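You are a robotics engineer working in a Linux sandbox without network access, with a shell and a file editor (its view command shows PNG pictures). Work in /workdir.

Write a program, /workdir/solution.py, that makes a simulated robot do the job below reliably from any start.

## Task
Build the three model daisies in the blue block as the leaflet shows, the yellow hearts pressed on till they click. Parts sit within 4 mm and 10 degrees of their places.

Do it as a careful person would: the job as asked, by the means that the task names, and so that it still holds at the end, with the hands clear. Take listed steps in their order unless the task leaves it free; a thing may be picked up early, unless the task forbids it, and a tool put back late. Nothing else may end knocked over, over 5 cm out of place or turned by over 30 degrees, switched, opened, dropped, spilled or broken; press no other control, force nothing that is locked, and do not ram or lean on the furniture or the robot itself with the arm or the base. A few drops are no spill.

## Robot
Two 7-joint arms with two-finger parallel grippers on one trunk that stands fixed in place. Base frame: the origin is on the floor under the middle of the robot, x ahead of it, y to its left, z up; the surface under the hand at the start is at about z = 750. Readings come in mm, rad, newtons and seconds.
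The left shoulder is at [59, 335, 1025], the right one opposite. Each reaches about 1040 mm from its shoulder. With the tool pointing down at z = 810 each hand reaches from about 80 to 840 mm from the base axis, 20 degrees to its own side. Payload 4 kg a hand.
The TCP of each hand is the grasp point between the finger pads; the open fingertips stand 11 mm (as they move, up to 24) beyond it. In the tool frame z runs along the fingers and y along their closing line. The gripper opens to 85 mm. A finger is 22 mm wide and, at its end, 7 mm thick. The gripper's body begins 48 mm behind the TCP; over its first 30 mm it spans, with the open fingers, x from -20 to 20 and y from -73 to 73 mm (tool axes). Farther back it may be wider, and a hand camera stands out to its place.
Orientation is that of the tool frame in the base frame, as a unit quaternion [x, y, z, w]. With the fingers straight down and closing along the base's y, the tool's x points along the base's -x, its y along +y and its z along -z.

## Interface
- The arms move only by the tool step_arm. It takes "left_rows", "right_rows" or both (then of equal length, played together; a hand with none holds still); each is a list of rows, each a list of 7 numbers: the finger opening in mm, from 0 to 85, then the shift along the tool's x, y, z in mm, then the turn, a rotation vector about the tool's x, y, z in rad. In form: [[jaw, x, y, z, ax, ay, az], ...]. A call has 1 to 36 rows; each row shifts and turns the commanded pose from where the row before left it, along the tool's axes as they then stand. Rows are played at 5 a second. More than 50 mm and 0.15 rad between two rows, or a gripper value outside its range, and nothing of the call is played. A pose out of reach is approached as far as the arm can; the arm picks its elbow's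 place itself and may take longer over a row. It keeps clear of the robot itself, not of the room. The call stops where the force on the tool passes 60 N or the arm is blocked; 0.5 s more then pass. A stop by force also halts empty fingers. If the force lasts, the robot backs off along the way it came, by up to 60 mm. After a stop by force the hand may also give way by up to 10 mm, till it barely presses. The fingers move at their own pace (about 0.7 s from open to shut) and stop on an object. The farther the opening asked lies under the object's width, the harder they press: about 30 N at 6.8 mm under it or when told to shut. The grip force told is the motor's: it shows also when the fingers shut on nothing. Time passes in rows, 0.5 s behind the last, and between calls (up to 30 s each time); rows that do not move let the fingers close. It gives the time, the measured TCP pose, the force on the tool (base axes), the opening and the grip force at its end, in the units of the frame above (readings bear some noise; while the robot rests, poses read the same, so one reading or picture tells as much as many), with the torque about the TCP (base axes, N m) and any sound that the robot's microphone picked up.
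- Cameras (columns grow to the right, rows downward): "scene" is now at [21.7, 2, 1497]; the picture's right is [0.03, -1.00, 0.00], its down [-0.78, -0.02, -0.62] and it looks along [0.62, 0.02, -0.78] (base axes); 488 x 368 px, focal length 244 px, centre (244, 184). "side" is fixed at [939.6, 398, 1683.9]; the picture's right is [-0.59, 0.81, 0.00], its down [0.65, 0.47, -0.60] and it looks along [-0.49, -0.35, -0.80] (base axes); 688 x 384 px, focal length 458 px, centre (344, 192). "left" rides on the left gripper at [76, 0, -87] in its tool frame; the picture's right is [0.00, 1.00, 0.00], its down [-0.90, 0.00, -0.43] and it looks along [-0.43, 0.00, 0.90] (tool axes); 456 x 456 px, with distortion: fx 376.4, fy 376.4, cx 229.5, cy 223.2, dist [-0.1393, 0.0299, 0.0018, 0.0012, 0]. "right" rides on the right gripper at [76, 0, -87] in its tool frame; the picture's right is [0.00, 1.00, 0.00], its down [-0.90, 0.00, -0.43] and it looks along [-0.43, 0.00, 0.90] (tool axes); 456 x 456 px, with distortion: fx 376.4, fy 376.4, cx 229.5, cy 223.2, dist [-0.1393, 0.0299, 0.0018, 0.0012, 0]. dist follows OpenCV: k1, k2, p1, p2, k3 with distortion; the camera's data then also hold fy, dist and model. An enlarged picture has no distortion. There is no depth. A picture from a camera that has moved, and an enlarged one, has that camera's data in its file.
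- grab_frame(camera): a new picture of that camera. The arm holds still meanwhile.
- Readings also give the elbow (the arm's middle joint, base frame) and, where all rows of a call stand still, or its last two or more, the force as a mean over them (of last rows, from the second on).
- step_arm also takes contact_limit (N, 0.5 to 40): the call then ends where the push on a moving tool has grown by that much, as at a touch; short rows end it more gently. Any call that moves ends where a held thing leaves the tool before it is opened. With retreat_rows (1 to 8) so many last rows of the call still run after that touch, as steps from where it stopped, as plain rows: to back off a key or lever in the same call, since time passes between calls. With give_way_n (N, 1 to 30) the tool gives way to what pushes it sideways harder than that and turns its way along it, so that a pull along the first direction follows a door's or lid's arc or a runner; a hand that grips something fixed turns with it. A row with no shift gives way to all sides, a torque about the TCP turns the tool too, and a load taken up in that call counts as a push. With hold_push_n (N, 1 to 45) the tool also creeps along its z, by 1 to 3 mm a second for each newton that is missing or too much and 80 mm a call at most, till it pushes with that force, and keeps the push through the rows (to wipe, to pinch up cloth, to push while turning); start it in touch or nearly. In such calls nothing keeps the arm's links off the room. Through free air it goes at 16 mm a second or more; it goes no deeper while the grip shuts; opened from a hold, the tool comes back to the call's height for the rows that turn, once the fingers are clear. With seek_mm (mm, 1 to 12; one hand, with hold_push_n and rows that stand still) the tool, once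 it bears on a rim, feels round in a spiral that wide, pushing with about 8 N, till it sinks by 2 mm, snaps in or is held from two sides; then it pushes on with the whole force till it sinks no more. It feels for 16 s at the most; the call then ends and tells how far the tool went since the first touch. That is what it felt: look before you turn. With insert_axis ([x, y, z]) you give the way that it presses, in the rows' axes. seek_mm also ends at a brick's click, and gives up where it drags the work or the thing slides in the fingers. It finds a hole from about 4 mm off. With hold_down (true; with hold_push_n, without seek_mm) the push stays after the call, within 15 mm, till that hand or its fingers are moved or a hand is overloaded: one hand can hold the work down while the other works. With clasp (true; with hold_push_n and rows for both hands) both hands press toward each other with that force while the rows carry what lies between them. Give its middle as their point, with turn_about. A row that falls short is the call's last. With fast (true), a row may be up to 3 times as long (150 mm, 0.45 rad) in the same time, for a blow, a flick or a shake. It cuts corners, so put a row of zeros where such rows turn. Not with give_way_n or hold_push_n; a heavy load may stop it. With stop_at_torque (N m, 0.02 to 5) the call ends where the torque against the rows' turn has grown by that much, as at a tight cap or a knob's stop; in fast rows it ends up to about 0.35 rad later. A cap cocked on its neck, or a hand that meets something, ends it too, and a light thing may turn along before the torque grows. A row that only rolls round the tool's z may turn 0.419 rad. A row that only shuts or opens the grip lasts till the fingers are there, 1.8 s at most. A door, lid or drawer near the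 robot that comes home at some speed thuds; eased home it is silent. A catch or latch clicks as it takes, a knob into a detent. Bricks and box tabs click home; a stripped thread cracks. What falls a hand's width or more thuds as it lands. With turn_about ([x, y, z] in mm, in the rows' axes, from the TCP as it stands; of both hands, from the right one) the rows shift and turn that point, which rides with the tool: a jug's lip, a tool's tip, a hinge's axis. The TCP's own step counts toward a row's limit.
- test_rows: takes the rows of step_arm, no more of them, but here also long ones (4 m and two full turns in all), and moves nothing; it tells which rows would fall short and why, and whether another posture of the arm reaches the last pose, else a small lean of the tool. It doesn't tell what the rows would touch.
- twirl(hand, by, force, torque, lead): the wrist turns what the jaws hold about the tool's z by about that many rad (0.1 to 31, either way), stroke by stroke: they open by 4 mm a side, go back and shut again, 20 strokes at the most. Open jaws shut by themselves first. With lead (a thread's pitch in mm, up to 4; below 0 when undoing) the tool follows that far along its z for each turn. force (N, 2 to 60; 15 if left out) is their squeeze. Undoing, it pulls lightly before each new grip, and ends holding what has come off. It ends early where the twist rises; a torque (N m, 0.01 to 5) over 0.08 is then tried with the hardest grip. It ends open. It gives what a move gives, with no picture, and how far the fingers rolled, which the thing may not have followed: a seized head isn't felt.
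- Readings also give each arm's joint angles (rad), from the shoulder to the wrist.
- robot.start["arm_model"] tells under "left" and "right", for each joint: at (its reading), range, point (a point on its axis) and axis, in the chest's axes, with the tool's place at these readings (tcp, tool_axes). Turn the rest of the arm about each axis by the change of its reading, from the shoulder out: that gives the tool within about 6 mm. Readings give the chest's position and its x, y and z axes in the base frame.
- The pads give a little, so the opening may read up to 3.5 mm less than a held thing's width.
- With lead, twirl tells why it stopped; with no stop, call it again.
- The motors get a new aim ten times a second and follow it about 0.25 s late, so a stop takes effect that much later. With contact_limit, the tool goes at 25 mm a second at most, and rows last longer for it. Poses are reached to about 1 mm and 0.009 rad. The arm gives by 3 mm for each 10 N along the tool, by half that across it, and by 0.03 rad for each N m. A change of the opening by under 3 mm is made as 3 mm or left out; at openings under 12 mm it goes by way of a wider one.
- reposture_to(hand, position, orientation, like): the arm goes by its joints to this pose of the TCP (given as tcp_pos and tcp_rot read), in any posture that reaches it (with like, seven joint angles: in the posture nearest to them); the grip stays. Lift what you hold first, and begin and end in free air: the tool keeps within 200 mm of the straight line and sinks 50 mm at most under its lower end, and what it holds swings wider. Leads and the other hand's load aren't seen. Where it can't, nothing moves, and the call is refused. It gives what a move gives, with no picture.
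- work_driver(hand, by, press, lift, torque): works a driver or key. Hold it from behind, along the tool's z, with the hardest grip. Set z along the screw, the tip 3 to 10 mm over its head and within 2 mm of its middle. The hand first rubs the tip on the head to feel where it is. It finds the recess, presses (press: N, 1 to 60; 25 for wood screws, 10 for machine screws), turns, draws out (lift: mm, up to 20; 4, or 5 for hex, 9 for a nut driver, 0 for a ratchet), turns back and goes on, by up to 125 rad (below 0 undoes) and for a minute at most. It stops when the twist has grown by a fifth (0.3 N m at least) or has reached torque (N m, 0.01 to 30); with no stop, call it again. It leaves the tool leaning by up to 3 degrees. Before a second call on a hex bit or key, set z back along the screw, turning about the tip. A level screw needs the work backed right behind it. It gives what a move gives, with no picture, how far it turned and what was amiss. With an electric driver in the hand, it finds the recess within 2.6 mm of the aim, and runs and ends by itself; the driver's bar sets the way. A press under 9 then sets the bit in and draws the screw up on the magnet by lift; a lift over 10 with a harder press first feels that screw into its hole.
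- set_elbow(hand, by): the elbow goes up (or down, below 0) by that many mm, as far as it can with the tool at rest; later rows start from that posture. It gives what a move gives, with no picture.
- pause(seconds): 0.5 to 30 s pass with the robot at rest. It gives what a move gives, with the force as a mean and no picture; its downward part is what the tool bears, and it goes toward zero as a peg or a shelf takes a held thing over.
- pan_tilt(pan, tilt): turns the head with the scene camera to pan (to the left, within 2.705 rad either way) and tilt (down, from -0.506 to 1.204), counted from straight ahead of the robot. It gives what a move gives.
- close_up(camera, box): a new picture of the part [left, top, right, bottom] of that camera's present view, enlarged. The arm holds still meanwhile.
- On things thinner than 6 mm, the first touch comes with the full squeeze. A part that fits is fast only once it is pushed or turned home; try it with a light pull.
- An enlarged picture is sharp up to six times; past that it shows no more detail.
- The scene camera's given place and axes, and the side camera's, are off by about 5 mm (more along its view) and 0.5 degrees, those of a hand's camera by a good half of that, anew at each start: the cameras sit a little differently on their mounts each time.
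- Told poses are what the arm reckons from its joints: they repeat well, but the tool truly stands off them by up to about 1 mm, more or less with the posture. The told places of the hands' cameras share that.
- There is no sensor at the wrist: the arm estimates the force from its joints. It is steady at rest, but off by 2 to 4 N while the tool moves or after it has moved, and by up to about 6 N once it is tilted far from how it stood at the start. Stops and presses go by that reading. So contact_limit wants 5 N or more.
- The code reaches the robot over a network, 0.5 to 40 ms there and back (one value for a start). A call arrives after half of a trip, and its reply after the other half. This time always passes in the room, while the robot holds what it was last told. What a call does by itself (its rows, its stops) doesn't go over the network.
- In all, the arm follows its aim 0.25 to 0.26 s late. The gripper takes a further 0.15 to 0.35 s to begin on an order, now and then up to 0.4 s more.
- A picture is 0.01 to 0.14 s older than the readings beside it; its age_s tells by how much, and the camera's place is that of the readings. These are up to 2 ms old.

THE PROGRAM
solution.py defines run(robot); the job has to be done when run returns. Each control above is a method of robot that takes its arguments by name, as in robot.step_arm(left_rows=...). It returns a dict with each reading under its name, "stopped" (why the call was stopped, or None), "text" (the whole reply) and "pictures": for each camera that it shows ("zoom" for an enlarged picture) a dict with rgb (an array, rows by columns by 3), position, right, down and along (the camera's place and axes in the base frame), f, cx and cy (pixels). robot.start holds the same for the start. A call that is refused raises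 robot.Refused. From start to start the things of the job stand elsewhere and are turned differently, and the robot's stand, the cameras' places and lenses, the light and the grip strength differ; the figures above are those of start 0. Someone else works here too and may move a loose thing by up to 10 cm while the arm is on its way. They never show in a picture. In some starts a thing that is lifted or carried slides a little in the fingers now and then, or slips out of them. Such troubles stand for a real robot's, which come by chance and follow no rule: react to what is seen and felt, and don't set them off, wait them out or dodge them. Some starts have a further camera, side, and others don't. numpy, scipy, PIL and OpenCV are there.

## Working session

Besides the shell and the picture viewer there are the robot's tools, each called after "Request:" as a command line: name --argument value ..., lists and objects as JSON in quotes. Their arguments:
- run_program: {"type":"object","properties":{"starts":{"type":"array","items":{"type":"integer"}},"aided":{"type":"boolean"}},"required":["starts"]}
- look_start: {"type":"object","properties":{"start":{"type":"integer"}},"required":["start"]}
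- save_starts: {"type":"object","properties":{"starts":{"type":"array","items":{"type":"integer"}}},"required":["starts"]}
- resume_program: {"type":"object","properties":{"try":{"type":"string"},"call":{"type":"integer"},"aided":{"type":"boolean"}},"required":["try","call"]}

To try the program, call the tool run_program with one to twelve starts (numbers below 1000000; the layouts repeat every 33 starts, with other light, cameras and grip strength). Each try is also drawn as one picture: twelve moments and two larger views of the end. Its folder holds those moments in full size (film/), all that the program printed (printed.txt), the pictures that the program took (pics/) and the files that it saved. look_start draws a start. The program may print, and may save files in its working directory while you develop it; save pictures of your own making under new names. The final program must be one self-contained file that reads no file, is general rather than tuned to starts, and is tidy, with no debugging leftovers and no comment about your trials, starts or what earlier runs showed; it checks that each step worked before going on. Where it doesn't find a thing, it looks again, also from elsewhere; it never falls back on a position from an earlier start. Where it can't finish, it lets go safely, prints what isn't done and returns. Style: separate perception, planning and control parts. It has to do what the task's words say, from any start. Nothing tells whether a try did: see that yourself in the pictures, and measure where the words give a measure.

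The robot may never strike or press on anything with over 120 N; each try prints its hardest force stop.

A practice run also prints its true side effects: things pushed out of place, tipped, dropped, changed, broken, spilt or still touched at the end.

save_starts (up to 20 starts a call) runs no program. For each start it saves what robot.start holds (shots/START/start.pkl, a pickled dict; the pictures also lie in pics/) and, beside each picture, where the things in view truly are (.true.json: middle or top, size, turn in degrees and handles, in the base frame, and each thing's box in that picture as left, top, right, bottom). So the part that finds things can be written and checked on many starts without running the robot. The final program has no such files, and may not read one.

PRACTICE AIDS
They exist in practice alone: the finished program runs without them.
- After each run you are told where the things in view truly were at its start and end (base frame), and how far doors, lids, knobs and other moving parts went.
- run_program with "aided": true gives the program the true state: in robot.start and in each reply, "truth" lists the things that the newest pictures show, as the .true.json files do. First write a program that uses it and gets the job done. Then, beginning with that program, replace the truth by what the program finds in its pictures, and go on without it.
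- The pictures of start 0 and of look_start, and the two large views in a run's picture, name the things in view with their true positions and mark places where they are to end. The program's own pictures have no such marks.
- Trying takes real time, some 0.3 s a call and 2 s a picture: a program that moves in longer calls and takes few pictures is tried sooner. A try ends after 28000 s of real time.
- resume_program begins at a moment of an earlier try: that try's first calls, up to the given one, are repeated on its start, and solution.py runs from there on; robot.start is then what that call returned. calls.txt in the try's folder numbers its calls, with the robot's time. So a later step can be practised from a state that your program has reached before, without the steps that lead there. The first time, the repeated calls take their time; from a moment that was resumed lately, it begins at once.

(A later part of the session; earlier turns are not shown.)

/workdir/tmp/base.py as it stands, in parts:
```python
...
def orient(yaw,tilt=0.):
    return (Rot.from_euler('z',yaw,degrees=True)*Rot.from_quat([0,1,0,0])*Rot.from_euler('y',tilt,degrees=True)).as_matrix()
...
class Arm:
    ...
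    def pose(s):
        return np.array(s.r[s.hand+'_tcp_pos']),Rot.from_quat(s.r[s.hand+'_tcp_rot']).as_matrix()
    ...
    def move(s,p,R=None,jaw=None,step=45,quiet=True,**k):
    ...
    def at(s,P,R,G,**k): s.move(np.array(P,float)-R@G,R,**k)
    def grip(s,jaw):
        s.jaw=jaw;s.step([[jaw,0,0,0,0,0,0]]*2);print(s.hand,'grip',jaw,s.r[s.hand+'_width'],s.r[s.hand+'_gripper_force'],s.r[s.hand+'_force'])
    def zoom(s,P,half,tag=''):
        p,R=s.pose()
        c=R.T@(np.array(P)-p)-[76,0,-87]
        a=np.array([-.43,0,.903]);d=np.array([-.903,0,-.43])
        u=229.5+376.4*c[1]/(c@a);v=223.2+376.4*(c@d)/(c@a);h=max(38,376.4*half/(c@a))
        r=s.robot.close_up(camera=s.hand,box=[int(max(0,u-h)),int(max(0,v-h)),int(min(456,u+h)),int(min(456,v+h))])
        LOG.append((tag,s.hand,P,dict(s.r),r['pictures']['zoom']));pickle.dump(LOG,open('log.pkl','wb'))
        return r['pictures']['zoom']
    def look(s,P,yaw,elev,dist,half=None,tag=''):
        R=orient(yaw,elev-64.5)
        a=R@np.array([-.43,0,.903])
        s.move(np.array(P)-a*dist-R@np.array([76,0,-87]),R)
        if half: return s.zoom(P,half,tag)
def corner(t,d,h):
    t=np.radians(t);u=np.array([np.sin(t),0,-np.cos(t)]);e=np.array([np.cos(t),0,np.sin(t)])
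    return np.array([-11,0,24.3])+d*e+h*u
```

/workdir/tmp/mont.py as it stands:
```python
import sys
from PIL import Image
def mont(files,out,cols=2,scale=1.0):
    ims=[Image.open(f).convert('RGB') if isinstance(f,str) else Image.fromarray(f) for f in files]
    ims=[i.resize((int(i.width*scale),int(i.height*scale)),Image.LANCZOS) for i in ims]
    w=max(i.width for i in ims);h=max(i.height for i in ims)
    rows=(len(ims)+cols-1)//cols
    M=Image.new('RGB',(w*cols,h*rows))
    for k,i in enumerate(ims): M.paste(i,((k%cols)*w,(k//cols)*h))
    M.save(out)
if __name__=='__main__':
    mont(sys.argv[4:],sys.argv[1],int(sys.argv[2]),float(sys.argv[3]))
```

View /workdir/tmp/a.png

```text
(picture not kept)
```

```bash
cd /workdir
cat tmp/base.py > solution.py; cat >> solution.py <<'E'
def run(robot):
    L=Arm(robot,'left');R=Arm(robot,'right')
    Z=np.array([0,0,1.])
    # gripper shape
    L.move([480,200,900],orient(180,0) if False else orient(90,0),jaw=20);L.move([480,200,900],orient(180,0))
    R.move([500,-200,1000],orient(-90,30),jaw=0)
    R.look([480,200,1010],-90,180,420,150,'gripper side')
    L.move([480,200,900],orient(90,0));R.zoom([480,200,1010],150,'gripper front')
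    L.move([480,330,1000],orient(90,20),jaw=0)
    R.look([760,20,880],-90,172,420,220,'leaflet')
    R.move([500,-200,1000],orient(-90,30),jaw=20)
    G=corner(35,4,7);Ro=orient(-90,35);P=np.array([404,-13-70.5+62,778])
    R.at(P+60*Z,Ro,G);R.at(P,Ro,G,step=15);R.grip(0);R.at(P+150*Z,Ro,G,step=30)
    R.move(R.cmd[0],orient(-90,-20));
    R.move([450,-50,980],orient(0,-20))
    Ro=orient(0,-55);H=np.array([595,98,796.])
    R.at(H+Z*(79+8),Ro,G)
    L.look(H+Z*20,90,170,250,50,'foot');R.zoom(H,20,'foot own')
    for dx,dy in((0,0),(0,0),(2,0),(-2,0),(0,2),(0,-2),(0,0)):
        R.at(H+[dx,dy,79+8],Ro,G)
        for k in range(3):
            R.at(H+[dx,dy,79-33],Ro,G,step=3,contact_limit=10)
            z=(R.pose()[0]+R.pose()[1]@G)[2]-79
            print('stem',dx,dy,z,R.r['right_force'])
            if z<771:break
    R.grip(25)
    R.move(R.cmd[0]-[60,0,-30]);L.zoom(H+Z*60,70,'stem');R.move([450,-150,1000],orient(0,0));R.move([500,-200,1000],orient(-90,30),jaw=0)
    top=np.array([595,98,909.5])
    def down(A,P,Ro,G,lim,tag,zmin):
        for k in range(3):
            A.at(P,Ro,G,step=3,contact_limit=lim)
            q=A.pose()[0]+A.pose()[1]@G;print(tag,q-top,A.r[A.hand+'_force'])
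            if q[2]-top[2]<zmin:break
    # leaf
    G=corner(32,3,12.5);Ro=orient(94,32);P=np.array([579,361,776.])
    L.move([560,350,950],Ro,jaw=30)
    L.at(P+50*Z,Ro,G);L.at(P,Ro,G,step=15);L.grip(0);L.at(P+200*Z,Ro,G,step=30)
    Ro=orient(90,32)
    L.at(top+Z*24,Ro,G)
    R.look(top-30*Z,-100,175,250,60,'over')
    down(L,top+Z*(14-90),Ro,G,10,'leaf',-60)
    L.grip(28);R.zoom(top-45*Z,55,'free')
    L.move(L.cmd[0]+[0,40,40]);L.move([520,250,1000],orient(90,20))
    # calyx
    G=corner(20,5,9.5);Ro=orient(90,20);P=np.array([433,204,773.])
    L.at(P+50*Z,Ro,G,jaw=34);L.at(P,Ro,G,step=15);L.grip(0);L.at(P+200*Z,Ro,G,step=30)
    L.at(top+Z*21,Ro,G);R.zoom(top,25,'calyx over')
    down(L,top+Z*(11-35),Ro,G,10,'calyx',-10)
    L.grip(32)
    L.move(L.cmd[0]+[0,0,60]);R.zoom(top-10*Z,25,'calyx free');L.move([520,300,1000],orient(90,30),jaw=0)
    # ring
    G=corner(10,7,7.5);Ro=orient(-90,10);P=np.array([517,-178,774.])
    R.move([520,-200,950],Ro)
    R.at(P+100*Z,Ro,G,jaw=26);R.at(P,Ro,G,step=15);R.grip(0);R.at(P+200*Z,Ro,G,step=30)
    L.look(top-10*Z,100,178,250)
    R.at(top+Z*22,Ro,G);L.zoom(top,35,'ring over')
    down(R,top+Z*(12-25),Ro,G,10,'ring',0)
    R.grip(24)
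    R.move(R.cmd[0]+[0,0,60]);L.zoom(top-10*Z,35,'ring free')
    # heart
    G=corner(10,8,14.5);P=np.array([526,-301,778.])
    R.at(P+200*Z,Ro,G,jaw=38);R.at(P+40*Z,Ro,G);R.at(P,Ro,G,step=15);R.grip(0);R.at(P+200*Z,Ro,G,step=30)
    R.at(top+Z*26,Ro,G)
    for k in range(4):
        R.at(top+Z*(16-30),Ro,G,step=2,contact_limit=[8,10,20,35][k])
        print('heart',R.pose()[0]+R.pose()[1]@G-top,R.r['right_force'])
        L.zoom(top,25,'heart')
        if 'click' in R.r['text']: break
    R.grip(36)
    R.move(R.cmd[0]+[0,0,60]);L.zoom(top-10*Z,35,'heart free')
E
```

```text
(no output)
```

Request:
run_program --starts '[0]'

```text
start 0: the program ran to its end; ended at 172 s after 95 calls; force stops 2, the hardest at 71 N; side effects: none; picture: runs/008_start0/film.png
truly, at the start (base frame, mm): stoneware flower block middle [595.0, 20.0, 779.0], turned -90.0 degrees; short daisy stem middle [404.0, -13.0, 778.0], turned 0.0 degrees; daisy leaf pair middle [357.0, 306.0, 769.0], turned 123.0 degrees; daisy calyx middle [580.0, 167.0, 768.0], turned 132.0 degrees; daisy petal ring middle [394.0, -139.0, 768.0], turned 37.0 degrees; tall daisy stem middle [494.0, 22.0, 778.0], turned 0.0 degrees; daisy leaf pair middle [579.0, 361.0, 769.0], turned 94.0 degrees; daisy calyx middle [433.0, 204.0, 768.0], turned -144.0 degrees; daisy petal ring middle [517.0, -178.0, 768.0], turned -140.0 degrees; medium daisy stem middle [449.0, 4.0, 778.0], turned 0.0 degrees; daisy leaf pair middle [450.0, 389.0, 762.0], turned -33.0 degrees; daisy calyx middle [386.0, 216.0, 768.0], turned 109.0 degrees; daisy petal ring middle [695.0, -351.0, 763.0], turned 79.0 degrees; daisy heart middle [391.0, -222.0, 770.0], turned 10.0 degrees; daisy heart middle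 [415.0, -310.0, 770.0], turned -95.0 degrees; daisy heart middle [526.0, -301.0, 770.0], turned -57.0 degrees
truly, at the end (base frame, mm): stoneware flower block middle [597.0, 23.0, 779.0], turned -90.0 degrees; short daisy stem middle [528.0, 308.0, 768.0], turned 108.0 degrees; daisy leaf pair middle [358.0, 309.0, 769.0], turned 123.0 degrees; daisy calyx middle [582.0, 171.0, 768.0], turned 133.0 degrees; daisy petal ring middle [397.0, -136.0, 768.0], turned 38.0 degrees; tall daisy stem middle [497.0, 25.0, 778.0], turned 0.0 degrees; daisy leaf pair middle [585.0, 350.0, 769.0], turned 99.0 degrees; daisy calyx middle [610.0, 92.0, 802.0], turned -148.0 degrees; daisy petal ring middle [488.0, -234.0, 768.0], turned -138.0 degrees; medium daisy stem middle [452.0, 7.0, 778.0], turned 0.0 degrees; daisy leaf pair middle [451.0, 392.0, 762.0], turned -28.0 degrees; daisy calyx middle [388.0, 219.0, 768.0], turned 109.0 degrees; daisy petal ring middle [696.0, -350.0, 763.0], turned 76.0 degrees; daisy heart middle [395.0, -219.0, 770.0], turned 10.0 degrees; daisy heart middle [419.0, -307.0, 770.0], turned -95.0 degrees; daisy heart middle [419.0, 154.0, 773.0], turned -95.0 degrees
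N (the readings are from after the stop); the commanded pose is now the measured one']
left move [570.72 235.68 873.06] err [-3.22  5.62 10.44] [ 6.84  0.49 -0.35] F [-2.3, -3.8, 2.1] w 4.3 stopped in row 12 (left hand): the force on the tool passed its limit at 60 N (the readings are from after the stop); the commanded pose is now the measured one q [-0.761, 1.518, -0.574, 1.445, -0.998, 1.471, 2.693]
   TEXT ['the left forearm leant on something, up to 9 N', 'stops so far: 3, the hardest at 71 N']
   TEXT ['the left forearm leant on something, up to 8 N', 'stops so far: 3, the hardest at 71 N']
ring [ -0.73  -0.12 -14.94] [1.5, 0.0, 0.2]
   TEXT ['the left forearm leant on something, up to 8 N', 'stops so far: 3, the hardest at 71 N']
right grip 24 24.1 0.1 [2.0, 0.0, -0.3]
   TEXT ['the left forearm leant on something, up to 9 N', 'stops so far: 3, the hardest at 71 N']
   TEXT ['the left forearm leant on something, up to 11 N', 'stops so far: 3, the hardest at 71 N']
   TEXT ['the left forearm leant on something, up to 9 N', 'stops so far: 3, the hardest at 71 N']
   TEXT ['the left forearm leant on something, up to 8 N', 'stops so far: 3, the hardest at 71 N']
   TEXT ['the left forearm leant on something, up to 8 N', 'stops so far: 3, the hardest at 71 N']
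right grip 0 21.2 29.9 [0.6, -0.8, 0.6]
   TEXT ['the left forearm leant on something, up to 9 N', 'stops so far: 3, the hardest at 71 N']
   TEXT ['the left forearm leant on something, up to 10 N', 'stops so far: 3, the hardest at 71 N']
   TEXT ['the left forearm leant on something, up to 8 N', 'stops so far: 3, the hardest at 71 N']
right move [595.    96.61 906.84] err [-1.    2.79 -2.04] [-0.02  0.4   0.12] F [0.7, -0.4, 0.2] w 21.2 None q [0.531, 0.979, -0.239, 0.777, 0.058, 1.3, 0.904]
heart [ -1.08   2.78 -16.04] [0.7, -0.4, 0.2]
   TEXT ['the left forearm leant on something, up to 8 N', 'stops so far: 3, the hardest at 71 N']
heart [  1.03  -0.4  -13.54] [1.6, 0.9, -1.5]
   TEXT ['the left forearm leant on something, up to 8 N', 'stops so far: 3, the hardest at 71 N']
heart [  0.72  -0.42 -13.94] [1.5, 1.0, -1.4]
   TEXT ['the left forearm leant on something, up to 8 N', 'stops so far: 3, the hardest at 71 N']
heart [  0.72  -0.42 -13.94] [1.5, 0.9, -1.5]
   TEXT ['the left forearm leant on something, up to 8 N', 'stops so far: 3, the hardest at 71 N']
right grip 36 36.5 0.1 [1.5, 0.7, -1.6]
   TEXT ['the left forearm leant on something, up to 9 N', 'stops so far: 3, the hardest at 71 N']
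```

```bash
cd /workdir; P=$(ls -d runs/* | tail -1); grep -v 'TEXT ..stopped in row [0-9]* ([a-z ]*): the force on the tool changed by as much as was asked; [a-z ,'"'"']*"\]$' $P/printed.txt | grep -v 'move.*stopped in row' | cut -c1-260; python3 tmp/mont.py tmp/a.png 4 0.9 $(ls $P/pics/*.png | grep -v '/000\|side')
```

```text
right move [ 760.   -290.19  891.87] err [-35.9   22.59  11.73] [ 0.98  0.02 -0.52] F [2.0, -1.6, 2.2] w 0.0 None q [-0.351, 1.871, -0.85, 0.061, -0.93, 1.946, 1.819]
right grip 0 6.7 29.4 [4.3, 0.0, 0.8]
   TEXT ['stops so far: 1, the hardest at 71 N', 'stopped in row 12 (left hand): the force on the tool passed its limit at 71 N (the readings are from after the stop); the commanded pose is now the measured one']
   TEXT ['stops so far: 1, the hardest at 71 N']
   TEXT ['stops so far: 1, the hardest at 71 N', "stopped in row 14 (right hand): the force on the tool changed by as much as was asked; the commanded pose now lies on the row's line, as far along as the tool got"]
stem 0 0 769.6341919566121 [-0.6, 3.6, 4.1]
   TEXT ['stops so far: 1, the hardest at 71 N']
   TEXT ['stops so far: 1, the hardest at 71 N', "stopped in row 14 (right hand): the force on the tool changed by as much as was asked; the commanded pose now lies on the row's line, as far along as the tool got"]
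stem 0 0 769.4816484009485 [1.7, 1.6, 2.0]
   TEXT ['stops so far: 1, the hardest at 71 N']
   TEXT ['stops so far: 1, the hardest at 71 N', "stopped in row 14 (right hand): the force on the tool changed by as much as was asked; the commanded pose now lies on the row's line, as far along as the tool got"]
stem 2 0 769.8959533721136 [0.9, 5.4, 3.8]
   TEXT ['stops so far: 1, the hardest at 71 N']
   TEXT ['stops so far: 1, the hardest at 71 N', "stopped in row 14 (right hand): the force on the tool changed by as much as was asked; the commanded pose now lies on the row's line, as far along as the tool got"]
stem -2 0 769.8816484009485 [2.1, 4.6, 0.9]
   TEXT ['stops so far: 1, the hardest at 71 N']
   TEXT ['stops so far: 1, the hardest at 71 N', "stopped in row 14 (right hand): the force on the tool changed by as much as was asked; the commanded pose now lies on the row's line, as far along as the tool got"]
stem 0 2 770.0815516692533 [0.7, 3.5, 2.2]
   TEXT ['stops so far: 1, the hardest at 71 N']
   TEXT ['stops so far: 1, the hardest at 71 N', "stopped in row 14 (right hand): the force on the tool changed by as much as was asked; the commanded pose now lies on the row's line, as far along as the tool got"]
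stem 0 -2 769.7475571747277 [1.5, 4.4, 2.5]
   TEXT ['stops so far: 1, the hardest at 71 N']
   TEXT ['stops so far: 1, the hardest at 71 N', "stopped in row 6 (right hand): the force on the tool changed by as much as was asked; the commanded pose now lies on the row's line, as far along as the tool got"]
stem 0 0 797.8683082613387 [1.1, 2.4, 3.5]
   TEXT ['stops so far: 1, the hardest at 71 N', "stopped in row 4 (right hand): the force on the tool changed by as much as was asked; the commanded pose now lies on the row's line, as far along as the tool got"]
stem 0 0 797.8482102217631 [0.2, 0.3, 2.0]
   TEXT ['stops so far: 1, the hardest at 71 N', "stopped in row 4 (right hand): the force on the tool changed by as much as was asked; the commanded pose now lies on the row's line, as far along as the tool got"]
stem 0 0 797.4678175072698 [-0.5, 1.5, 2.7]
   TEXT ['stops so far: 1, the hardest at 71 N']
right grip 25 24.9 0.2 [1.6, 3.9, 1.2]
   TEXT ['stops so far: 1, the hardest at 71 N']
   TEXT ['stops so far: 1, the hardest at 71 N']
   TEXT ['stops so far: 1, the hardest at 71 N']
   TEXT ['stops so far: 1, the hardest at 71 N']
left move [560. 350. 950.] err [-0.2  3.3 -0.9] [-1.27 -0.45 -0.43] F [0.6, -1.2, 1.7] w 29.9 None q [-0.508, 0.653, -0.218, 1.442, -0.454, 1.248, 2.023]
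   TEXT ['stops so far: 1, the hardest at 71 N']
   TEXT ['stops so far: 1, the hardest at 71 N']
left move [578.54 367.53 789.94] err [2.66 0.57 6.06] [-0.28 -0.75  0.18] F [3.0, -1.3, 12.1] w 31.3 None q [-0.501, 0.916, -0.204, 1.482, -0.468, 0.969, 2.173]
   TEXT ['stops so far: 1, the hardest at 71 N']
left grip 0 0.0 20.0 [3.9, 1.4, 10.3]
   TEXT ['stops so far: 1, the hardest at 71 N', 'stopped in row 3 (left hand): the held thing left the tool; the commanded pose is now the measured one']
   TEXT ['stops so far: 1, the hardest at 71 N']
   TEXT ['the right forearm leant on something, up to 35 N', 'stops so far: 2, the hardest at 71 N', 'stopped in row 12 (right hand): the arm was blocked (forearm on something outside); the commanded pose is now the measured one']
   TEXT ['the right forearm leant on something, up to 7 N', 'stops so far: 2, the hardest at 71 N']
leaf [ -0.22   0.26 -77.64] [2.0, -1.1, 0.4]
   TEXT ['stops so far: 2, the hardest at 71 N']
left grip 28 28.1 0.1 [1.3, -0.9, 1.0]
   TEXT ['stops so far: 2, the hardest at 71 N']
   TEXT ['stops so far: 2, the hardest at 71 N']
   TEXT ['stops so far: 2, the hardest at 71 N']
   TEXT ['stops so far: 2, the hardest at 71 N']
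   TEXT ['stops so far: 2, the hardest at 71 N']
left grip 0 17.7 29.2 [1.3, -1.4, 1.0]
   TEXT ['stops so far: 2, the hardest at 71 N']
   TEXT ['stops so far: 2, the hardest at 71 N']
   TEXT ['stops so far: 2, the hardest at 71 N']
calyx [  0.18   0.69 -26.11] [1.0, -0.7, 2.1]
   TEXT ['heard: thud', 'stops so far: 2, the hardest at 71 N']
left grip 32 31.6 0.1 [1.1, -1.1, 2.0]
   TEXT ['stops so far: 2, the hardest at 71 N']
   TEXT ['stops so far: 2, the hardest at 71 N']
   TEXT ['stops so far: 2, the hardest at 71 N']
   TEXT ['stops so far: 2, the hardest at 71 N']
   TEXT ['stops so far: 2, the hardest at 71 N']
   TEXT ['stops so far: 2, the hardest at 71 N']
right grip 0 0.0 23.8 [0.6, -0.4, -0.5]
   TEXT ['stops so far: 2, the hardest at 71 N']
   TEXT ['the left forearm leant on something, up to 19 N', 'stops so far: 3, the hardest at 71 N', 'stopped in row 12 (left hand): the force on the tool passed its limit at 60 N (the readings are from after the stop); the commanded pose is now the measured on
   TEXT ['the left forearm leant on something, up to 9 N', 'stops so far: 3, the hardest at 71 N']
   TEXT ['the left forearm leant on something, up to 8 N', 'stops so far: 3, the hardest at 71 N']
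ring [ -0.73  -0.12 -14.94] [1.5, 0.0, 0.2]
   TEXT ['the left forearm leant on something, up to 8 N', 'stops so far: 3, the hardest at 71 N']
right grip 24 24.1 0.1 [2.0, 0.0, -0.3]
   TEXT ['the left forearm leant on something, up to 9 N', 'stops so far: 3, the hardest at 71 N']
   TEXT ['the left forearm leant on something, up to 11 N', 'stops so far: 3, the hardest at 71 N']
   TEXT ['the left forearm leant on something, up to 9 N', 'stops so far: 3, the hardest at 71 N']
   TEXT ['the left forearm leant on something, up to 8 N', 'stops so far: 3, the hardest at 71 N']
   TEXT ['the left forearm leant on something, up to 8 N', 'stops so far: 3, the hardest at 71 N']
right grip 0 21.2 29.9 [0.6, -0.8, 0.6]
   TEXT ['the left forearm leant on something, up to 9 N', 'stops so far: 3, the hardest at 71 N']
   TEXT ['the left forearm leant on something, up to 10 N', 'stops so far: 3, the hardest at 71 N']
   TEXT ['the left forearm leant on something, up to 8 N', 'stops so far: 3, the hardest at 71 N']
right move [595.    96.61 906.84] err [-1.    2.79 -2.04] [-0.02  0.4   0.12] F [0.7, -0.4, 0.2] w 21.2 None q [0.531, 0.979, -0.239, 0.777, 0.058, 1.3, 0.904]
heart [ -1.08   2.78 -16.04] [0.7, -0.4, 0.2]
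   TEXT ['the left forearm leant on something, up to 8 N', 'stops so far: 3, the hardest at 71 N']
heart [  1.03  -0.4  -13.54] [1.6, 0.9, -1.5]
   TEXT ['the left forearm leant on something, up to 8 N', 'stops so far: 3, the hardest at 71 N']
heart [  0.72  -0.42 -13.94] [1.5, 1.0, -1.4]
   TEXT ['the left forearm leant on something, up to 8 N', 'stops so far: 3, the hardest at 71 N']
heart [  0.72  -0.42 -13.94] [1.5, 0.9, -1.5]
   TEXT ['the left forearm leant on something, up to 8 N', 'stops so far: 3, the hardest at 71 N']
right grip 36 36.5 0.1 [1.5, 0.7, -1.6]
   TEXT ['the left forearm leant on something, up to 9 N', 'stops so far: 3, the hardest at 71 N']
```

View /workdir/tmp/a.png

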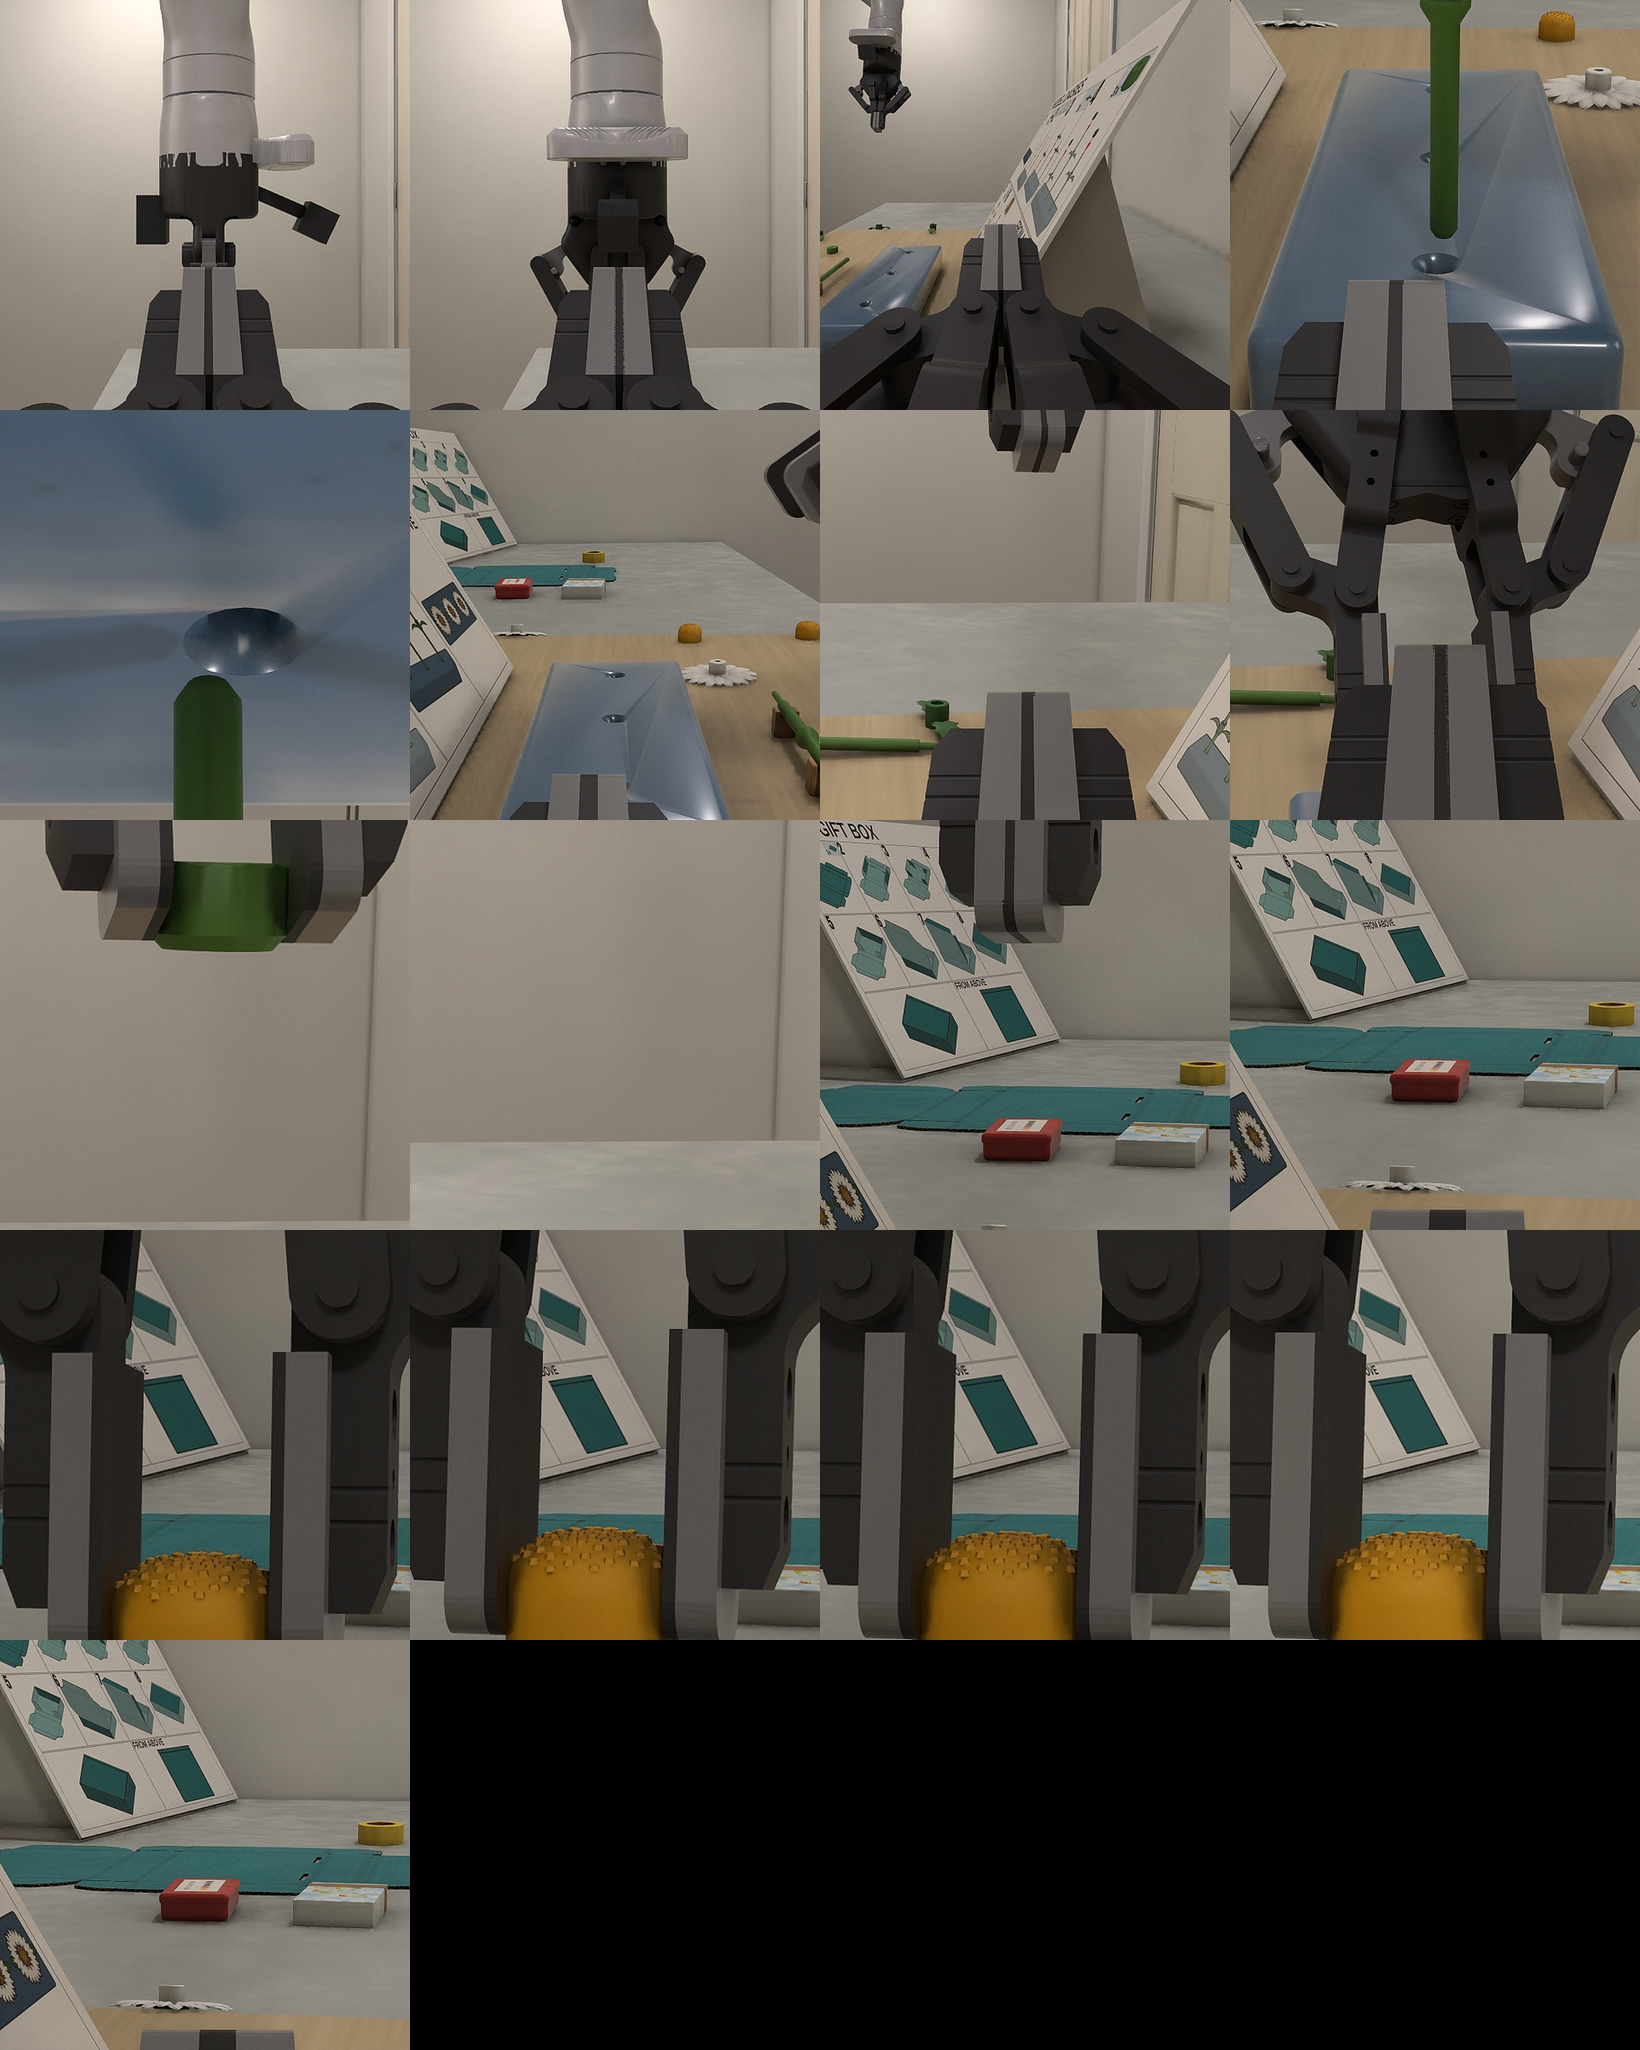

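```bash
cd /workdir
cat > tmp/kin.py <<'E'
import pickle,numpy as np
from scipy.spatial.transform import Rotation as Rot
np.set_printoptions(precision=2,suppress=True,linewidth=200)
d=pickle.load(open('shots/0/start.pkl','rb'))
def fk(m,q):
    R=np.eye(3);t=np.array([0,0,1024.9]);P=[];A=[]
    for a,p,dq in zip(np.array(m['axis']),np.array(m['point']),q-np.array(m['at'])):
        P.append(R@p+t);A.append(R@a);S=Rot.from_rotvec(a*dq).as_matrix()
        t=t+R@(p-S@p);R=R@S
    return R@m['tcp']+t,R@np.array(m['tool_axes']).T,np.array(P),np.array(A)
def track(m,q,p,R,W,k=0,q0=None):
    p0,R0,_,_=fk(m,q);w=Rot.from_matrix(R0.T@R).as_rotvec()
    n=2*max(1,int(np.ceil(max(np.linalg.norm(p-p0)/45,np.linalg.norm(w)/.14))))
    for i in range(1,n+1):
        pt=p0+(p-p0)*i/n;Rt=R0@Rot.from_rotvec(w*i/n).as_matrix()
        for _ in range(2):
            pc,Rc,P,A=fk(m,q)
            J=np.r_[np.cross(A,pc-P).T/1000,A.T];e=np.r_[(pt-pc)/1000,Rot.from_matrix(Rt@Rc.T).as_rotvec()]
            Ji=W[:,None]*J.T@np.linalg.inv(J*W@J.T+1e-6*np.eye(6))
            q=q+Ji@e
            if k: q=q+k*(np.eye(7)-Ji@J)@(q0-q)
    return q
log=pickle.load(open('runs/005_start0/log.pkl','rb'))
for hand in('left','right'):
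    m=d['arm_model'][hand];q=np.array(m['at'])
    for h,P,r,z in log:
        if h!=hand or not isinstance(P,list):continue
        p=np.array(r[h+'_tcp_pos']);R=Rot.from_quat(r[h+'_tcp_rot']).as_matrix();qt=np.array(r[h+'_joint angles'])
        print(qt,'pred err',track(m,q,p,R,np.ones(7))-qt,fk(m,qt)[0]-p);q=qt
E
python3 tmp/kin.py
```

```text
[-0.01  0.48 -0.47  1.96  0.3   0.78  2.51] pred err [ 0.01 -0.    0.01 -0.   -0.01 -0.    0.01] [-0.08 -0.11  0.38]
[ 0.01  0.55 -0.44  1.94  0.34  0.73  2.5 ] pred err [ 0.  0.  0.  0. -0. -0.  0.] [0.6  0.24 0.58]
[-0.02  0.88 -0.46  1.43  0.2   1.32  2.69] pred err [-0.01  0.   -0.01 -0.    0.01  0.   -0.01] [0.34 0.36 0.38]
[ 0.01  1.12 -0.44  1.07  0.16  1.7   2.75] pred err [ 0. -0.  0. -0. -0. -0.  0.] [-0.21  0.29 -0.43]
[-0.03  0.77 -0.49  1.35  0.17  1.51  2.69] pred err [ 0.01 -0.    0.01  0.   -0.01 -0.    0.01] [-0.19 -0.08  0.59]
[ 0.14  0.51 -0.23  1.96  0.15  0.69  1.89] pred err [-0.01  0.   -0.01  0.    0.01  0.   -0.01] [ 0.17 -0.6   0.64]
[ 0.29  0.49 -0.02  1.99  0.01  0.66  1.25] pred err [ 0.01 -0.    0.02  0.   -0.01  0.    0.01] [ 0.13 -0.25  0.1 ]
[-0.39  0.59 -0.4   2.06 -0.41  0.59  1.98] pred err [-0.02  0.01 -0.03 -0.    0.03 -0.01 -0.03] [-1.   -0.7  -0.01]
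[ 0.6   0.5   0.39  2.01 -0.29  0.67  0.76] pred err [-0.1  -0.01 -0.14 -0.    0.1  -0.01 -0.1 ] [0.17 0.31 0.08]
[ 0.75  0.53  0.58  2.02 -0.44  0.71  0.12] pred err [ 0.01  0.    0.02 -0.   -0.02  0.01  0.02] [ 0.12  0.37 -0.14]
[ 0.96  0.35  0.68  2.26 -0.37  0.37 -0.01] pred err [ 0.01  0.    0.01  0.   -0.    0.    0.01] [ 0.29 -0.19  0.13]
[ 0.52  0.41  0.21  1.92 -0.12  0.81  1.33] pred err [-0.02 -0.   -0.03 -0.    0.01 -0.   -0.01] [-0.3  -0.08 -0.05]
[ 0.27  0.37 -0.15  2.16  0.26  0.48  2.51] pred err [ 0.01 -0.    0.01 -0.   -0.01  0.    0.01] [ 0.05  0.37 -0.14]
[-0.01  0.56 -0.47  1.95  0.37  0.72  2.98] pred err [ 0.08 -0.02  0.11  0.   -0.09 -0.02  0.08] [-0.1   0.25 -0.05]
[-0.06  0.68 -0.62  1.66  0.46  0.96  2.42] pred err [ 0.   -0.    0.01 -0.   -0.01 -0.    0.  ] [-0.6   0.16 -0.09]
[-0.05  0.74 -0.59  1.63  0.48  0.93  2.42] pred err [ 0.  0.  0. -0. -0.  0.  0.] [-0.48 -0.78 -0.3 ]
[ 0.    1.09 -0.61  1.    0.34  1.58  2.64] pred err [ 0. -0.  0. -0. -0. -0.  0.] [-0.96  0.74 -0.24]
[ 0.17  1.35 -0.19  0.43  0.    2.05  2.86] pred err [-0.06  0.04 -0.38 -0.01  0.32  0.02 -0.1 ] [-0.05  0.02 -0.2 ]
[ 0.16  0.94 -0.21  0.9   0.04  1.74  2.82] pred err [ 0.01 -0.    0.02  0.   -0.01 -0.    0.01] [-0.31  0.34  0.23]
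[ 0.32  0.64  0.02  1.67 -0.02  0.84  2.07] pred err [-0. -0. -0. -0.  0. -0. -0.] [-0.2  -0.82 -0.53]
[ 0.46  0.64  0.23  1.69 -0.2   0.84  1.44] pred err [ 0. -0. -0.  0.  0. -0.  0.] [-0.16  0.11 -0.35]
[-0.11  0.67 -0.11  1.79 -0.56  0.77  2.02] pred err [ 0.01 -0.    0.01  0.   -0.01  0.    0.01] [0.54 0.09 0.43]
[ 0.6   0.65  0.44  1.71 -0.35  0.85  0.78] pred err [-0.   -0.   -0.01  0.    0.   -0.   -0.  ] [ 0.39 -0.71 -0.03]
[ 0.73  0.7   0.65  1.71 -0.52  0.9   0.13] pred err [ 0. -0.  0.  0. -0. -0.  0.] [-0.33 -0.05 -0.07]
[ 0.9   0.52  0.7   2.   -0.51  0.52  0.1 ] pred err [ 0.    0.    0.01 -0.   -0.01  0.    0.01] [-0.86  0.3  -0.3 ]
[ 0.51  0.59  0.25  1.61 -0.17  0.97  1.37] pred err [-0.01 -0.   -0.01  0.    0.01 -0.   -0.  ] [-0.13  0.24 -0.09]
[ 0.27  0.51 -0.14  1.9   0.23  0.59  2.57] pred err [ 0.01 -0.    0.02 -0.   -0.01  0.    0.01] [-0.03 -0.52 -0.23]
[ 0.03  0.71 -0.46  1.64  0.38  0.9   3.02] pred err [ 0.08 -0.03  0.13  0.   -0.11 -0.02  0.09] [ 0.27 -0.38 -0.48]
```

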